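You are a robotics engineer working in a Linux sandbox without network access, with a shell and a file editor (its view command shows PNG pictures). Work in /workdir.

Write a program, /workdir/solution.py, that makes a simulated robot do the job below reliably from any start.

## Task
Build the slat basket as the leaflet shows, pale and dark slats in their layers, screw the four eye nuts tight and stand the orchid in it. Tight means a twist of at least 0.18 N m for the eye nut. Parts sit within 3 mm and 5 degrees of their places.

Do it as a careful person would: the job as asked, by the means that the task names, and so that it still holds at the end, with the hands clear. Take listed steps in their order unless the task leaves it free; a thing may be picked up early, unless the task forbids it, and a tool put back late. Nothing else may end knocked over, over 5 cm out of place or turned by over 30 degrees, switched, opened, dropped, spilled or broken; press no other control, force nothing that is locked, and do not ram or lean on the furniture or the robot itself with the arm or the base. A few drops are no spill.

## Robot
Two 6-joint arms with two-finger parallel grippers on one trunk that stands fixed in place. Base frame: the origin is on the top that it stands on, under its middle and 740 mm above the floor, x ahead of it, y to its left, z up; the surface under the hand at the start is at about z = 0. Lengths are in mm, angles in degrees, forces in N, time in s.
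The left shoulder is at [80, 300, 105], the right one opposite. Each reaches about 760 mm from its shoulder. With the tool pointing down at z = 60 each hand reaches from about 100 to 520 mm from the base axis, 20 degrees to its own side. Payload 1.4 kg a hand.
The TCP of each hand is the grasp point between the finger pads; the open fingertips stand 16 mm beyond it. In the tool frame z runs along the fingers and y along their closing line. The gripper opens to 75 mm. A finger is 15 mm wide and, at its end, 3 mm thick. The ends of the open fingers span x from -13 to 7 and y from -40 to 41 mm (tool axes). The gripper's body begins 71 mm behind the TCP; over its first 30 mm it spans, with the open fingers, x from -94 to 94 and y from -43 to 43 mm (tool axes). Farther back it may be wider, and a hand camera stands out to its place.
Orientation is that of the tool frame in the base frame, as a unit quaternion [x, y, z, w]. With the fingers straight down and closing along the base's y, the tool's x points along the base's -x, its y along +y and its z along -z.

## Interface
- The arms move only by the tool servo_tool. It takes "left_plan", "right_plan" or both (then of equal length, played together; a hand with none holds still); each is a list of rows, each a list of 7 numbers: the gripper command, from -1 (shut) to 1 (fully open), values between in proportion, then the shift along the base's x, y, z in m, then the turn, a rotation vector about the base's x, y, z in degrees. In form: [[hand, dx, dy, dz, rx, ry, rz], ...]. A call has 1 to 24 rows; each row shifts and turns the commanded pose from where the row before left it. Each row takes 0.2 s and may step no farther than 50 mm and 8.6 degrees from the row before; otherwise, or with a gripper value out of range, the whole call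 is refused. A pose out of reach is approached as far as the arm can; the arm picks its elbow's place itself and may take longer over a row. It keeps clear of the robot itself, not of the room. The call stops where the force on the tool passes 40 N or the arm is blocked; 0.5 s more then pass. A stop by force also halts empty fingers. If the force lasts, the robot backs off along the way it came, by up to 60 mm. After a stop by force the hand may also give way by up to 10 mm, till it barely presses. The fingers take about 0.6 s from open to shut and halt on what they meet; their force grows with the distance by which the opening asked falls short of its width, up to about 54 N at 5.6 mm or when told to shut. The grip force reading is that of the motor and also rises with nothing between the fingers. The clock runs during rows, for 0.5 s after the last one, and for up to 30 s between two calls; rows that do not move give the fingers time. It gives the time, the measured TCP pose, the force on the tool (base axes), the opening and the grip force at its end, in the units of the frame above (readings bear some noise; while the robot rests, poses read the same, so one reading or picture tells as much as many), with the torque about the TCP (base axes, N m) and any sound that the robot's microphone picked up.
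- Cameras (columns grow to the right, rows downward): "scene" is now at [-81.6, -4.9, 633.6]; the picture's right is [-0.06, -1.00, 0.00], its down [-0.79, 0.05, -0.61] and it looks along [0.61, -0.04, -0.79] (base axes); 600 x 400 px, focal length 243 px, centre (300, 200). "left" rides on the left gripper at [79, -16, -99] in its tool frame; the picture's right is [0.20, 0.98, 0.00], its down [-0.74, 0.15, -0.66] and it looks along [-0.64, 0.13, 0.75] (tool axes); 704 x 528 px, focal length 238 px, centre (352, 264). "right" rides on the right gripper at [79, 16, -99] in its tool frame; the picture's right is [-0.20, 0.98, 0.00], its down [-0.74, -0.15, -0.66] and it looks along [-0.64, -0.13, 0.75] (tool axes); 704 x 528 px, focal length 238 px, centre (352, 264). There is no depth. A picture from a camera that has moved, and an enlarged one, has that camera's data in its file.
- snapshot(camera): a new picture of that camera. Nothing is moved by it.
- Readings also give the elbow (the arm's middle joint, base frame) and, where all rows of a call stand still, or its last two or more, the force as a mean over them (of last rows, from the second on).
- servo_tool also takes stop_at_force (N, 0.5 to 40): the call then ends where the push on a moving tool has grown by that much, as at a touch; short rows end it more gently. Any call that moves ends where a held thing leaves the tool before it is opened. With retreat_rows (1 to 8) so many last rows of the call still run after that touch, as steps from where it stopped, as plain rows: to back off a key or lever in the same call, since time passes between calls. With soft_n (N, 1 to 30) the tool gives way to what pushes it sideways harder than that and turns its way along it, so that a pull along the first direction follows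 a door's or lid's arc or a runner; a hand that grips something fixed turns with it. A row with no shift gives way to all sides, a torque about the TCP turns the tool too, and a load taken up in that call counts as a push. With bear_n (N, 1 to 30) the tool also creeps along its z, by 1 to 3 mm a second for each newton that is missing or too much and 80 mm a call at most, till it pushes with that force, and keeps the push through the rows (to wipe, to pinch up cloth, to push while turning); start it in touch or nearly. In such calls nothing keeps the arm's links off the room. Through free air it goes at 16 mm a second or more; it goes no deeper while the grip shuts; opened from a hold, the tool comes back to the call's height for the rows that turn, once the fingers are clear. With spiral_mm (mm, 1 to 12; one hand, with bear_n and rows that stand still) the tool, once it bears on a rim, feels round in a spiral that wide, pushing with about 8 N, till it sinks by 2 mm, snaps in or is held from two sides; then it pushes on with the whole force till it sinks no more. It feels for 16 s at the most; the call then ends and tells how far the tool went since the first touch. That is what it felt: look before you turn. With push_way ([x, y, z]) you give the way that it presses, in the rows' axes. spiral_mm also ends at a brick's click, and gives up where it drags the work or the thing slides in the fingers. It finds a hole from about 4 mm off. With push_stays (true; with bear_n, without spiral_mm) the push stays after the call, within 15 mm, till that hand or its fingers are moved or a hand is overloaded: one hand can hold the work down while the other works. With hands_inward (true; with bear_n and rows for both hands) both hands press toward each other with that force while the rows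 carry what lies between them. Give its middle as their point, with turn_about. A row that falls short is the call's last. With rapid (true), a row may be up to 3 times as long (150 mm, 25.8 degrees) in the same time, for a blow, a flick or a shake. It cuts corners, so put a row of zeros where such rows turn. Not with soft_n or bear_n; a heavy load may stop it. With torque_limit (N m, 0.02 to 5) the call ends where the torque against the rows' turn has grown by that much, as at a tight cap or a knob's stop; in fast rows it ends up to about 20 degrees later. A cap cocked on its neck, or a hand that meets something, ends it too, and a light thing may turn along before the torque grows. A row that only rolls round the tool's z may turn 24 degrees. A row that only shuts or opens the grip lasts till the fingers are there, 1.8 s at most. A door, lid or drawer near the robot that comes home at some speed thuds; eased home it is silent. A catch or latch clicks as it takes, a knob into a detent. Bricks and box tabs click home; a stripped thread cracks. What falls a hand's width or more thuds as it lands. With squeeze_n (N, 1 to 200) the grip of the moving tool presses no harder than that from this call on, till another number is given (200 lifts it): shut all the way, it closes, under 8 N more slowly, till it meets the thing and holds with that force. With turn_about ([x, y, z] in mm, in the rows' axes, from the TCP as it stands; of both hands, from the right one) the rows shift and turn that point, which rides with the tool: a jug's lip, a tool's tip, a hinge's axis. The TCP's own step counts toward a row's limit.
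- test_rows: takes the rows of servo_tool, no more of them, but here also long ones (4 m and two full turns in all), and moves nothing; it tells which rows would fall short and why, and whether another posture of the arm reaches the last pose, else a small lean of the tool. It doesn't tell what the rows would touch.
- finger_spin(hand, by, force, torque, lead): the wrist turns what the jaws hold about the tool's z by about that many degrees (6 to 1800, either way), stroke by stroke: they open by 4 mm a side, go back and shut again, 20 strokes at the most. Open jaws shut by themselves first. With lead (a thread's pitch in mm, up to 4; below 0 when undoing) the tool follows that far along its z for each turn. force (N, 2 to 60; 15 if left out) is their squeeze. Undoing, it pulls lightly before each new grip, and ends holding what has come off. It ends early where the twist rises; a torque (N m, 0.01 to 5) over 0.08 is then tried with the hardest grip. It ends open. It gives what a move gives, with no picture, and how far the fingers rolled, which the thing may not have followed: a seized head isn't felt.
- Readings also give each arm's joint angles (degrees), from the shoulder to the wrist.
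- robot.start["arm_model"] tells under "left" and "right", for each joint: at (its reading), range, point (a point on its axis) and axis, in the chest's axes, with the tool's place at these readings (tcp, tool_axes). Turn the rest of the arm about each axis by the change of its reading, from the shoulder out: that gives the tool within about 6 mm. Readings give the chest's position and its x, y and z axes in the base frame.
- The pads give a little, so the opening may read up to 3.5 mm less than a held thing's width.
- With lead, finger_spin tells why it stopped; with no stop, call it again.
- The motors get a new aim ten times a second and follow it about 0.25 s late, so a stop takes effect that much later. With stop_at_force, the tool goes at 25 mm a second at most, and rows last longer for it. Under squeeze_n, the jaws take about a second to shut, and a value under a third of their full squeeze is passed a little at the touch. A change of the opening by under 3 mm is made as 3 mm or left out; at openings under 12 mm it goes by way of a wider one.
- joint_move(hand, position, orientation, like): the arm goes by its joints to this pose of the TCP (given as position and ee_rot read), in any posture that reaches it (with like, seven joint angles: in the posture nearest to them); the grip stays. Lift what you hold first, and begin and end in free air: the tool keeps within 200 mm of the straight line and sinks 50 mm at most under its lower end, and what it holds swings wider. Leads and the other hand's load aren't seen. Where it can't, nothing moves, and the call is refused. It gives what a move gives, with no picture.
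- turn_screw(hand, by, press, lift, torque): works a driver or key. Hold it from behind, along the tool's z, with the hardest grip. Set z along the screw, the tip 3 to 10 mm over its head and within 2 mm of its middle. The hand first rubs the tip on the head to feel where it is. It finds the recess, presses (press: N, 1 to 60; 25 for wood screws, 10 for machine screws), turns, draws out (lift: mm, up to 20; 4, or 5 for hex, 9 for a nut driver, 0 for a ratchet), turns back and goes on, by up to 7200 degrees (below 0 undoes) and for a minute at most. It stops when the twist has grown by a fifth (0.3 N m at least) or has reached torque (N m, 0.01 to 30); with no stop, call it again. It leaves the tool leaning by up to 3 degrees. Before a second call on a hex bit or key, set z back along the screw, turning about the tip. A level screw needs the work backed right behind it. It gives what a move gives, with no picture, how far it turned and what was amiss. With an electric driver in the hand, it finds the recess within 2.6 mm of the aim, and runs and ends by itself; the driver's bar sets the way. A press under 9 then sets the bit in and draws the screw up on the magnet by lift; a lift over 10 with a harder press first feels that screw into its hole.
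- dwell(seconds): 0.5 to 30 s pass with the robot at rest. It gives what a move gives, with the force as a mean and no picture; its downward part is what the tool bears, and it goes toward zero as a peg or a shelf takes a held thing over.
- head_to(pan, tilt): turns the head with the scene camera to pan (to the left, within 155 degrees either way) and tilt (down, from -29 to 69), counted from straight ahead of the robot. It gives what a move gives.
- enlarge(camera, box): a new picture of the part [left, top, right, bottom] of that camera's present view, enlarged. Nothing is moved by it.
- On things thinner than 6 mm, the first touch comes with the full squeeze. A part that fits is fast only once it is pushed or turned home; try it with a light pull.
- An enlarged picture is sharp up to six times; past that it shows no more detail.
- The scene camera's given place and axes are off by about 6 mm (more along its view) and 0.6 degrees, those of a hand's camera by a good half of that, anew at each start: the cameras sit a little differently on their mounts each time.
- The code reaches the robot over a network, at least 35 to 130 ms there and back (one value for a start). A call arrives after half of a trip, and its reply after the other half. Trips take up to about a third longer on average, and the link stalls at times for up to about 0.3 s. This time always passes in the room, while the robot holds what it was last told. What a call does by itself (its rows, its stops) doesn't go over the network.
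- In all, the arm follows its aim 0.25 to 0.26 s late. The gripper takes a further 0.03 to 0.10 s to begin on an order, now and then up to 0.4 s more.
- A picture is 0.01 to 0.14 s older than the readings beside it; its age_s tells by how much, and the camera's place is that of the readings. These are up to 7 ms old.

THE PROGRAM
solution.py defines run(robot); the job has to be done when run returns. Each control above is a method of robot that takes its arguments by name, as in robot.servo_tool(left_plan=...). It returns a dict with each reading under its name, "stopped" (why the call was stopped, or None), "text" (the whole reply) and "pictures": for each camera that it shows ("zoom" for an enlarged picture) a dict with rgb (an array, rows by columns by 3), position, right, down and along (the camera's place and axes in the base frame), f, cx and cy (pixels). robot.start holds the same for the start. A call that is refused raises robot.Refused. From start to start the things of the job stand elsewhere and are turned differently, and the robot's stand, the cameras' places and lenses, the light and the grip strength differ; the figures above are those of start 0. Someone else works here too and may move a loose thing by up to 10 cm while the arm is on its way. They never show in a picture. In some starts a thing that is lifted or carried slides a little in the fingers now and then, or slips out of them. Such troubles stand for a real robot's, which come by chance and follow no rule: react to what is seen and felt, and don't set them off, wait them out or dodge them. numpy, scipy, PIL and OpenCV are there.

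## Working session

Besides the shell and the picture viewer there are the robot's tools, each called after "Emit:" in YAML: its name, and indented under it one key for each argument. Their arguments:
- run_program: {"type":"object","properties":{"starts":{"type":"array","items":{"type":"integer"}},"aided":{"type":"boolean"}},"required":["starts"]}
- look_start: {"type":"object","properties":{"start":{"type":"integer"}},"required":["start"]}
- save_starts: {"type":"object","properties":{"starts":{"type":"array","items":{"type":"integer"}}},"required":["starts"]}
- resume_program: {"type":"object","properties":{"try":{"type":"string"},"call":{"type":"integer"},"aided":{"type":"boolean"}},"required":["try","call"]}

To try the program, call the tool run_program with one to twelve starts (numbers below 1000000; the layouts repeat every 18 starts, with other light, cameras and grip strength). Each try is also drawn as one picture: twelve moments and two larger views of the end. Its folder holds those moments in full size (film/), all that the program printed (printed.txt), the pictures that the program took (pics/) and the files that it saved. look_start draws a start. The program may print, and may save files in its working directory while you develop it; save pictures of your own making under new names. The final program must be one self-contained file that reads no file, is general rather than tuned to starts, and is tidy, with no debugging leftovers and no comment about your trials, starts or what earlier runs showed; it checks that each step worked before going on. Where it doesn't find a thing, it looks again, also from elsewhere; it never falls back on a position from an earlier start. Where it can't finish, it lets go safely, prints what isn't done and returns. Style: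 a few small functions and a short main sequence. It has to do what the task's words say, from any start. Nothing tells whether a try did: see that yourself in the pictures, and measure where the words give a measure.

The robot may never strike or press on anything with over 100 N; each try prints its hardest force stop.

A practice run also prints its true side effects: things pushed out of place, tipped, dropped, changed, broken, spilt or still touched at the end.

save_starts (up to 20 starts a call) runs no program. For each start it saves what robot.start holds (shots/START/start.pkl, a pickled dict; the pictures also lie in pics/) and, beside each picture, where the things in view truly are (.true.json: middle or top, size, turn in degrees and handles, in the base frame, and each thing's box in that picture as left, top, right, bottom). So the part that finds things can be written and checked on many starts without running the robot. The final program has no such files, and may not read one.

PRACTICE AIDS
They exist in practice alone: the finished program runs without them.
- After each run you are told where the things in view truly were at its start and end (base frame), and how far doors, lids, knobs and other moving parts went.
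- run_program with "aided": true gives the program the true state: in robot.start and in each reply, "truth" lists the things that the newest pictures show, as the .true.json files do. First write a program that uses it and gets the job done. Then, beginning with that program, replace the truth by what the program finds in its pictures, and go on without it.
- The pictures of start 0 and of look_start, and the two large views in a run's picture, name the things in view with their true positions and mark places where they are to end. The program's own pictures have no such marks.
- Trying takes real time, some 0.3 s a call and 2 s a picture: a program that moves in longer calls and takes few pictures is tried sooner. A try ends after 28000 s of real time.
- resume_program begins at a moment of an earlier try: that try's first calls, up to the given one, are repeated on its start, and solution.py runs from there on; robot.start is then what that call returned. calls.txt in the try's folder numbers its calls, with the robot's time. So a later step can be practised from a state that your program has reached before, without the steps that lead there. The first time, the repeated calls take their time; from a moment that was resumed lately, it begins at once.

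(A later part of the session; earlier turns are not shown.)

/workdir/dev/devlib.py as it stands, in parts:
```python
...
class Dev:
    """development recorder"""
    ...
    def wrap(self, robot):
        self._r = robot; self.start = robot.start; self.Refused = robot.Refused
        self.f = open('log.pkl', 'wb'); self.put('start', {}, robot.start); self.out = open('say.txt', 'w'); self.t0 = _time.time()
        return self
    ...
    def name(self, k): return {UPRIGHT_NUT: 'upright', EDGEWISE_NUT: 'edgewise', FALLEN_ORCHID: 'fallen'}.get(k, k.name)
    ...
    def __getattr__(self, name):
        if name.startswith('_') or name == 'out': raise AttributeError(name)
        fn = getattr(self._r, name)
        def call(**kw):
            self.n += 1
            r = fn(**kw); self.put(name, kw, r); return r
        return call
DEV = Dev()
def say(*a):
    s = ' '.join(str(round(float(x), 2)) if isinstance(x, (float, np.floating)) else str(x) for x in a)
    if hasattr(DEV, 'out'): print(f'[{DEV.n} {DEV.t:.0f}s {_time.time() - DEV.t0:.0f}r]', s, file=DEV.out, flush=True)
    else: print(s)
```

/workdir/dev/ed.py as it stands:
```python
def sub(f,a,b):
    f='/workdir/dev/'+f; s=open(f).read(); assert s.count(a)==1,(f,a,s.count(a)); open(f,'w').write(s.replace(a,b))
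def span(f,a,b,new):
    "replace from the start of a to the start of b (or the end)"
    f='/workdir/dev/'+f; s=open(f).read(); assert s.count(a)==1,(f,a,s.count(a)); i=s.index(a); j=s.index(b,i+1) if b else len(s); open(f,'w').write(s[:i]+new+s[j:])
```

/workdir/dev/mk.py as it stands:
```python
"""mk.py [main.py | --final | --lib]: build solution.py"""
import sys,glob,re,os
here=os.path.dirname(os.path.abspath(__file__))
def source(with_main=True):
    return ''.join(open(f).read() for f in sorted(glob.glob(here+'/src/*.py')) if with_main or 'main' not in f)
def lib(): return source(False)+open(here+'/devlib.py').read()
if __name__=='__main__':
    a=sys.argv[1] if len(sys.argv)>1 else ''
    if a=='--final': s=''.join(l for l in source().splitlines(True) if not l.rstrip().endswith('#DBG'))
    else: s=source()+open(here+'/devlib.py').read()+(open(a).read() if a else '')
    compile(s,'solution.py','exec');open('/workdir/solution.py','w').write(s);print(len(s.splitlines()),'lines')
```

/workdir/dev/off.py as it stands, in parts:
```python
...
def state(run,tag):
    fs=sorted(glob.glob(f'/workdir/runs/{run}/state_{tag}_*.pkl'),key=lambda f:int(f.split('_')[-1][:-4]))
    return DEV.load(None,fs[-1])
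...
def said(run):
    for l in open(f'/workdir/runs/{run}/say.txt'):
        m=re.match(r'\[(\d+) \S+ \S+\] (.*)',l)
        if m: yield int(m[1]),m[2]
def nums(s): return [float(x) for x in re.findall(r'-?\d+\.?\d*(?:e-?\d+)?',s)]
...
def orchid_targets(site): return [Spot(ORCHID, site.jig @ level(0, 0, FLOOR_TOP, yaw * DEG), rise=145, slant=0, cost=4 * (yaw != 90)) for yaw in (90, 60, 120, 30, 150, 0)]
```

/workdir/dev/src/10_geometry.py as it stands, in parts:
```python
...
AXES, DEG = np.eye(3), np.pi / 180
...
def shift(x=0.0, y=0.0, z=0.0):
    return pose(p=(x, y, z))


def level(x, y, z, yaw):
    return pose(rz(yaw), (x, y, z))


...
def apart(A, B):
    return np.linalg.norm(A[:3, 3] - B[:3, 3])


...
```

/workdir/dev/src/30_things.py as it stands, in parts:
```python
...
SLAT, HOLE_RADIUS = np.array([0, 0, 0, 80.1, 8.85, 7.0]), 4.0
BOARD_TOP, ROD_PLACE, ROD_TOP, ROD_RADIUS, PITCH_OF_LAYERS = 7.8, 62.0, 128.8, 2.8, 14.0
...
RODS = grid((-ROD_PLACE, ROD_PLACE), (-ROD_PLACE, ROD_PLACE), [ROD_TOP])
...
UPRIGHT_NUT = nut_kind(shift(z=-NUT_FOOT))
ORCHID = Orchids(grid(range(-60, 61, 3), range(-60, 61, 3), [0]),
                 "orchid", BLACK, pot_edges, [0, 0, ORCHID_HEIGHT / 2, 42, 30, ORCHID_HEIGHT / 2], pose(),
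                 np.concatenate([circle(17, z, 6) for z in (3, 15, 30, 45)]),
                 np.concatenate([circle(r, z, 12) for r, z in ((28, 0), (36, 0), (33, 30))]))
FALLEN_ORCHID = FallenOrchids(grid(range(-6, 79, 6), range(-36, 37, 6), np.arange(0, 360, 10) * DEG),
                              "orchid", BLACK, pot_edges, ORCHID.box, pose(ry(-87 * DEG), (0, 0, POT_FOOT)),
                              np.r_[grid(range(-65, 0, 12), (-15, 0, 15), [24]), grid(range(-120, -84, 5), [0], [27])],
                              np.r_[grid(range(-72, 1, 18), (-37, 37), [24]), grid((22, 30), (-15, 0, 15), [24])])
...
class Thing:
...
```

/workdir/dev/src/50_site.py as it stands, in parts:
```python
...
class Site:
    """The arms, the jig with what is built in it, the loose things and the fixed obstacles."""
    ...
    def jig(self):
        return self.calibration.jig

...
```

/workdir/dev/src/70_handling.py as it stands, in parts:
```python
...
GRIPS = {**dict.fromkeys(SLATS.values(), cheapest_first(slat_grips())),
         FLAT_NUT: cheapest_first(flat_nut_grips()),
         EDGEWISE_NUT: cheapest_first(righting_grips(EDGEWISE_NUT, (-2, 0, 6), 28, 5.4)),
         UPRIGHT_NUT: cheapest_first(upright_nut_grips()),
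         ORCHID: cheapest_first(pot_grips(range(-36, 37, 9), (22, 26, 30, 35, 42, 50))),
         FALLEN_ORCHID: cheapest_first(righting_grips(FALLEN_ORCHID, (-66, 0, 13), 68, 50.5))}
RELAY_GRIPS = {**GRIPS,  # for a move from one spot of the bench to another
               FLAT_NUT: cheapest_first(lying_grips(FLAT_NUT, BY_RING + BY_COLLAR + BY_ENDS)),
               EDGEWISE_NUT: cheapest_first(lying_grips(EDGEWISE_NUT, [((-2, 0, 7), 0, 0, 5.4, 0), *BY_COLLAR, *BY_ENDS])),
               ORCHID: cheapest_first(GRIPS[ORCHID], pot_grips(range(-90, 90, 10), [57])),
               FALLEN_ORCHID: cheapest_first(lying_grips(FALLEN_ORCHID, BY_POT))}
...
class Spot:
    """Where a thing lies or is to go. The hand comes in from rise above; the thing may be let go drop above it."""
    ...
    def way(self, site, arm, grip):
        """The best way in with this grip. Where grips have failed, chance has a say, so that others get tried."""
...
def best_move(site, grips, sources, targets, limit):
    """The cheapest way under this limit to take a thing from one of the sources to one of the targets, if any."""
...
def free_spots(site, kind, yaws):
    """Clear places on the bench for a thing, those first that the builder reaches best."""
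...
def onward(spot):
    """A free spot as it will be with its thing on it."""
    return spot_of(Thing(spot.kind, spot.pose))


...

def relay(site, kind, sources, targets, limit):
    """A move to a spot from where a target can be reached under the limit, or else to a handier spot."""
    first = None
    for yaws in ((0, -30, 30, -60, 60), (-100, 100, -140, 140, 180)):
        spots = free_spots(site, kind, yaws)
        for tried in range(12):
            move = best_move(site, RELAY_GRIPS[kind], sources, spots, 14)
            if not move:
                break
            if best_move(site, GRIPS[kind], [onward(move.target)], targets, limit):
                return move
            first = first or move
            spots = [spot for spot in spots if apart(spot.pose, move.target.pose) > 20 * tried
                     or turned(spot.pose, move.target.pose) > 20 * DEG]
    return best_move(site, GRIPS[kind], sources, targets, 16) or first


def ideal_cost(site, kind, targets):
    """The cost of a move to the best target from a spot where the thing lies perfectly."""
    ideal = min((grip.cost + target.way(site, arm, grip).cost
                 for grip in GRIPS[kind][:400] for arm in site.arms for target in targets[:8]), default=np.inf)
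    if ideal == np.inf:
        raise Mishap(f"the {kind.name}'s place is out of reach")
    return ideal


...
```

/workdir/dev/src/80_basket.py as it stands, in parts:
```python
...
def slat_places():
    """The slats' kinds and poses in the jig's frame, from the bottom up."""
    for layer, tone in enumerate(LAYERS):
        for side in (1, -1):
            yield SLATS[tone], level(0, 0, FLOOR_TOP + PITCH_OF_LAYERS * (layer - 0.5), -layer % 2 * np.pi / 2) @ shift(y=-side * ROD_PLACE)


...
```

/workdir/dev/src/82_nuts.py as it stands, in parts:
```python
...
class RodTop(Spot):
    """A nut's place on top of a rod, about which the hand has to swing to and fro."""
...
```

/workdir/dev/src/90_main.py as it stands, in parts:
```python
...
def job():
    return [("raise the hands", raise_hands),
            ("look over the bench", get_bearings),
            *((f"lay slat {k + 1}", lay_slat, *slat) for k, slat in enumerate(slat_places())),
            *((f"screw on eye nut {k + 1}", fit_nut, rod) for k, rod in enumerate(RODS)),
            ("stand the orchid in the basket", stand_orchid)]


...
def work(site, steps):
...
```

```bash
cd /workdir/dev; cat > /tmp/e.py <<'E'
from ed import *
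f='src/70_handling.py'
span(f,'def relay(','def ideal_cost','''def relay(site, kind, sources, targets, limit):
    """A move to a spot from where a target can be reached under the limit, or else to a handier spot."""
    best, others = None, []
    for yaw in (0, -30, 30, -60, 60, -100, 100, -140, 140, 180):
        spots = free_spots(site, kind, [yaw])
        for shunned in (1, 40, 60, 80, 100):
            move = best_move(site, RELAY_GRIPS[kind], sources, spots, best.cost - 0.3 if best else 14)
            if not move or best_move(site, GRIPS[kind], [onward(move.target)], targets, limit):
                best = move or best
                break
            others.append(move)
            spots = [spot for spot in spots if apart(spot.pose, move.target.pose) > shunned]
    return best or best_move(site, GRIPS[kind], sources, targets, 16) or min(others, key=lambda m: m.cost, default=None)


''')
E
PYTHONPATH=. python3 /tmp/e.py
cat > /tmp/a.py <<'E'
import sys; sys.path.insert(0,'/workdir/dev'); from off import *
for x,y,yaw in ((492,-468,72),(330,200,30)):
    s=state('036_start50','18'); print(x,y,yaw)
    s.things=[Thing(FALLEN_ORCHID,level(x,y,0,yaw*DEG)@shift(72)@FALLEN_ORCHID.rest)]
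    dry(s,ORCHID,orchid_targets(s))
for run,tag in (('036_start51','8'),('036_start52','9'),('036_start63','10')):
    s=state(run,tag); print(run)
    k,place=list(slat_places())[len(s.built)]
    dry(s,k,[Spot(k, s.jig @ place, rise=ROD_TOP + SLAT[5] + 16 - place[2, 3], slant=0, drop=30)])
    s=state(run,'14'); dry(s,UPRIGHT_NUT,[RodTop(s.jig@shift(*RODS[0]))])
E
time python3 /tmp/a.py
```

```text
492 -468 72
   15 s fallen right cost 2.5 (0.2,1.2) [ 514. -400.] -> fallen [ 367. -308.   22.] w 46.5 tilt 16/16
   10 s fallen right cost 1.0 (0.2,0.8) [ 367. -308.] -> orchid [ 288. -505.    0.] w 50.5 tilt 37/50
   0 s orchid right cost 1.8 (0.0,0.6) [ 288. -505.] -> orchid [ 386. -103.   36.] w 50.5 tilt 35/35
330 200 30
   14 s fallen left cost 2.4 (0.1,2.1) [392. 236.] -> fallen [222. -71.  22.] w 46.5 tilt 10/10
   11 s fallen right cost 1.0 (0.6,0.4) [222. -71.] -> orchid [ 367. -308.    0.] w 50.5 tilt 37/50
   0 s orchid right cost 1.9 (0.1,0.6) [ 367. -308.] -> orchid [ 386. -103.   36.] w 50.5 tilt 35/35
036_start51
   19 s pale slat right cost 0.3 (0.1,0.0) [367. 116.] -> pale slat [ 321. -216.   85.] w 17.2 tilt 20/20
   2 s eye nut right cost 0.9 (0.4,0.5) [ 312. -466.] -> upright [ 361. -309.   25.] w 27.0 tilt 45/45
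   0 s upright right cost 0.6 (0.0,0.3) [ 361. -309.] -> upright [ 259. -216.  154.] w 5.4 tilt 24/24
036_start52
   20 s pale slat right cost 0.6 (0.0,0.3) [360. 129.] -> pale slat [379. -40.  85.] w 17.2 tilt 20/20
   2 s eye nut right cost 0.6 (0.1,0.5) [ 297. -492.] -> upright [ 362. -311.   25.] w 27.0 tilt 45/45
   0 s upright right cost 0.3 (0.0,0.1) [ 362. -311.] -> upright [ 317. -164.  154.] w 5.4 tilt 24/24
036_start63
   9 s pale slat left cost 2.7 (0.0,0.3) [419. 287.] -> pale slat [ 434. -104.   99.] w 17.2 tilt 40/40
   2 s eye nut right cost 0.7 (0.2,0.5) [ 488. -424.] -> upright [ 369. -312.   25.] w 27.0 tilt 45/45
   0 s upright right cost 0.3 (0.0,0.0) [ 369. -312.] -> upright [ 310. -166.  154.] w 5.4 tilt 24/24
real	1m43.913s
user	1m42.382s
sys	0m0.123s
```

```bash
cd /workdir/dev; cat > /tmp/a.py <<'E'
import sys; sys.path.insert(0,'/workdir/dev'); from off import *
import collections
D=collections.defaultdict(list)
for d in sorted(glob.glob('/workdir/runs/03[56]_*')):
    run=os.path.basename(d)
    for n,l in said(run):
        if l.startswith('move'): kind=l.split()[1]
        if l.startswith(' pick'):
            D[kind].append((*vec(l)[0],nums(l.split(']')[1])[0]))
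for k,v in D.items():
    v=np.array(v); print(k,len(v),'z pct',np.percentile(v[:,2],[0,5,50,95,99,100]).round(1),'xy',np.percentile(np.hypot(v[:,0],v[:,1]),[50,95,100]).round(1),'odd widths',[tuple(r.round(1).tolist()) for r in v if abs(r[3]-np.median(v[:,3]))>1.2][:8])
E
python3 /tmp/a.py; grep -h "stop " /workdir/runs/03[456]_*/say.txt | cut -c1-170 | grep -v torque | sed 's/\[[^]]*\]//' | sort | uniq -c | sort -rn | head
```

```text
orchid 26 z pct [-4.4 -1.5  0.4  2.2  3.   3.2] xy [0.6 1.8 2.6] odd widths [(2.6, -0.4, 3.2, 0.0), (-0.4, -0.5, -4.4, 0.0)]
pale 112 z pct [-1.7 -1.2  0.3  1.5  1.7  3.4] xy [0.7 1.4 1.8] odd widths []
dark 79 z pct [-1.8 -1.2  0.7  1.6  1.7  1.7] xy [0.6 1.3 2. ] odd widths []
eye 135 z pct [-3.2 -1.2  0.3  1.5  1.7  3. ] xy [0.7 1.3 1.8] odd widths [(-0.2, 0.6, 0.5, 5.6), (0.7, -0.1, 0.0, 5.6), (0.1, 1.0, -0.2, 29.0), (0.4, -0.3, 1.6, 5.6), (-1.1, -0.7, -0.3, 0.0), (0.1, 0.6, -0.4, 17.8), (-0.6, 0.2, -0.6, 17.6), (-0.2, -0.5, 0.6, 0.0)]
      1  stop right stopped in row 8 (right hand): the held thing left the tool; the commanded pose is now the measured one
      1  stop right stopped in row 7 (right hand): the held thing left the tool; the commanded pose is now the measured one
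      1  stop right stopped in row 4 (right hand): the held thing left the tool; the commanded pose is now the measured one
      1  stop right stopped in row 20 (right hand): the held thing left the tool; the commanded pose is now the measured one
      1  stop right stopped in row 13 (right hand): the held thing left the tool; the commanded pose is now the measured one
      1  stop right stopped in row 11 (right hand): the held thing left the tool; the commanded pose is now the measured one
      1  stop right stopped in row 10 (right hand): the force on the tool changed by as much as was asked; the commanded pose now lies on the row's line, as far a
      1  stop right ['right hand out of reach, approached as far as the arm can: row 8 (row 8: joint 4 at its end (1 is at the shoulder); short by 4.0 mm and 0.
      1  stop right ['right hand out of reach, approached as far as the arm can: row 20 (row 20: joint 4 at its end (1 is at the shoulder); short by 6.0 mm and 
      1  stop right ['right hand out of reach, approached as far as the arm can: row 2 (row 2: joint 4 at its end (1 is at the shoulder); short by 5.0 mm and 1.0 
```

```bash
cd /workdir/dev; cat > /tmp/e.py <<'E'
from ed import *
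f='src/70_handling.py'
sub(f,'''    ideal = min((grip.cost + target.way(site, arm, grip).cost
                 for grip in GRIPS[kind][:400] for arm in site.arms for target in targets[:8]), default=np.inf)
''','''    ideal = np.inf
    for grip, arm, target in itertools.product(GRIPS[kind], site.arms, targets[:8]):
        if grip.cost < ideal:
            ideal = min(ideal, grip.cost + target.way(site, arm, grip).cost)
''')
E
PYTHONPATH=. python3 /tmp/e.py
cat > inject.py <<'E'

# practice only: open the jaws for a moment during chosen carries, to practise the recovery
class Inject:
    due = None; arm = None; count = {}
    def plan(self, robot):
        self.rng = np.random.default_rng(int(abs(np.sum(robot.start['pictures']['scene']['rgb'].astype(np.int64)))) % 100000)
        self.chosen = {'slat': set(self.rng.choice(14, SLAT_DROPS, replace=False).tolist()), 'nut': set(self.rng.choice(8, NUT_DROPS, replace=False).tolist()),
                       'orchid': {0} if self.rng.uniform() < ORCHID_DROPS else set()}
        say('INJECT plan', self.chosen)
SLAT_DROPS, NUT_DROPS, ORCHID_DROPS = 1, 2, 0.8
INJ = Inject()
_pick_up = pick_up
def pick_up(site, move):
    ok = _pick_up(site, move); INJ.due = None
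    if ok:
        k = move.source.kind.name.split()[-1]; INJ.count[k] = INJ.count.get(k, -1) + 1
        if INJ.count[k] in INJ.chosen[k]:
            INJ.due, INJ.arm = INJ.rng.uniform(0.3, 7.0), move.arm
    return ok
def servo_tool(**kw):
    call = Dev.__getattr__(DEV, 'servo_tool'); arm = INJ.arm
    if INJ.due is None or not arm.held or arm.hand + '_plan' not in kw: return call(**kw)
    key = arm.hand + '_plan'; rows = kw[key]; n = int(INJ.due / 0.2); INJ.due -= 0.2 * len(rows)
    if n >= len(rows): return call(**kw)
    INJ.due = None
    g = 2 * (arm.held_width + 12) / 75 - 1
    call(**{key: rows[:n] + [[g] + r[1:] for r in rows[n:n + 2]] + [[g, 0, 0, 0, 0, 0, 0]] * (2 if n < 21 else 0)})
    r = dict(call(**{key: [[-1, 0, 0, 0, 0, 0, 0]] * 5})); r['stopped'] = 'injected drop'
    say('INJECT drop', DEV.name(arm.held[0]), r[arm.hand + '_position'], r[arm.hand + '_width'], r.get('sound'))
    return r
DEV.servo_tool = servo_tool
def run(robot):
    wrapped = DEV.wrap(robot); INJ.plan(robot)
    work(Site(wrapped), job())
E
python3 mk.py inject.py; rm -rf src_037; cp -r src src_037
```

```text
2225 lines
```

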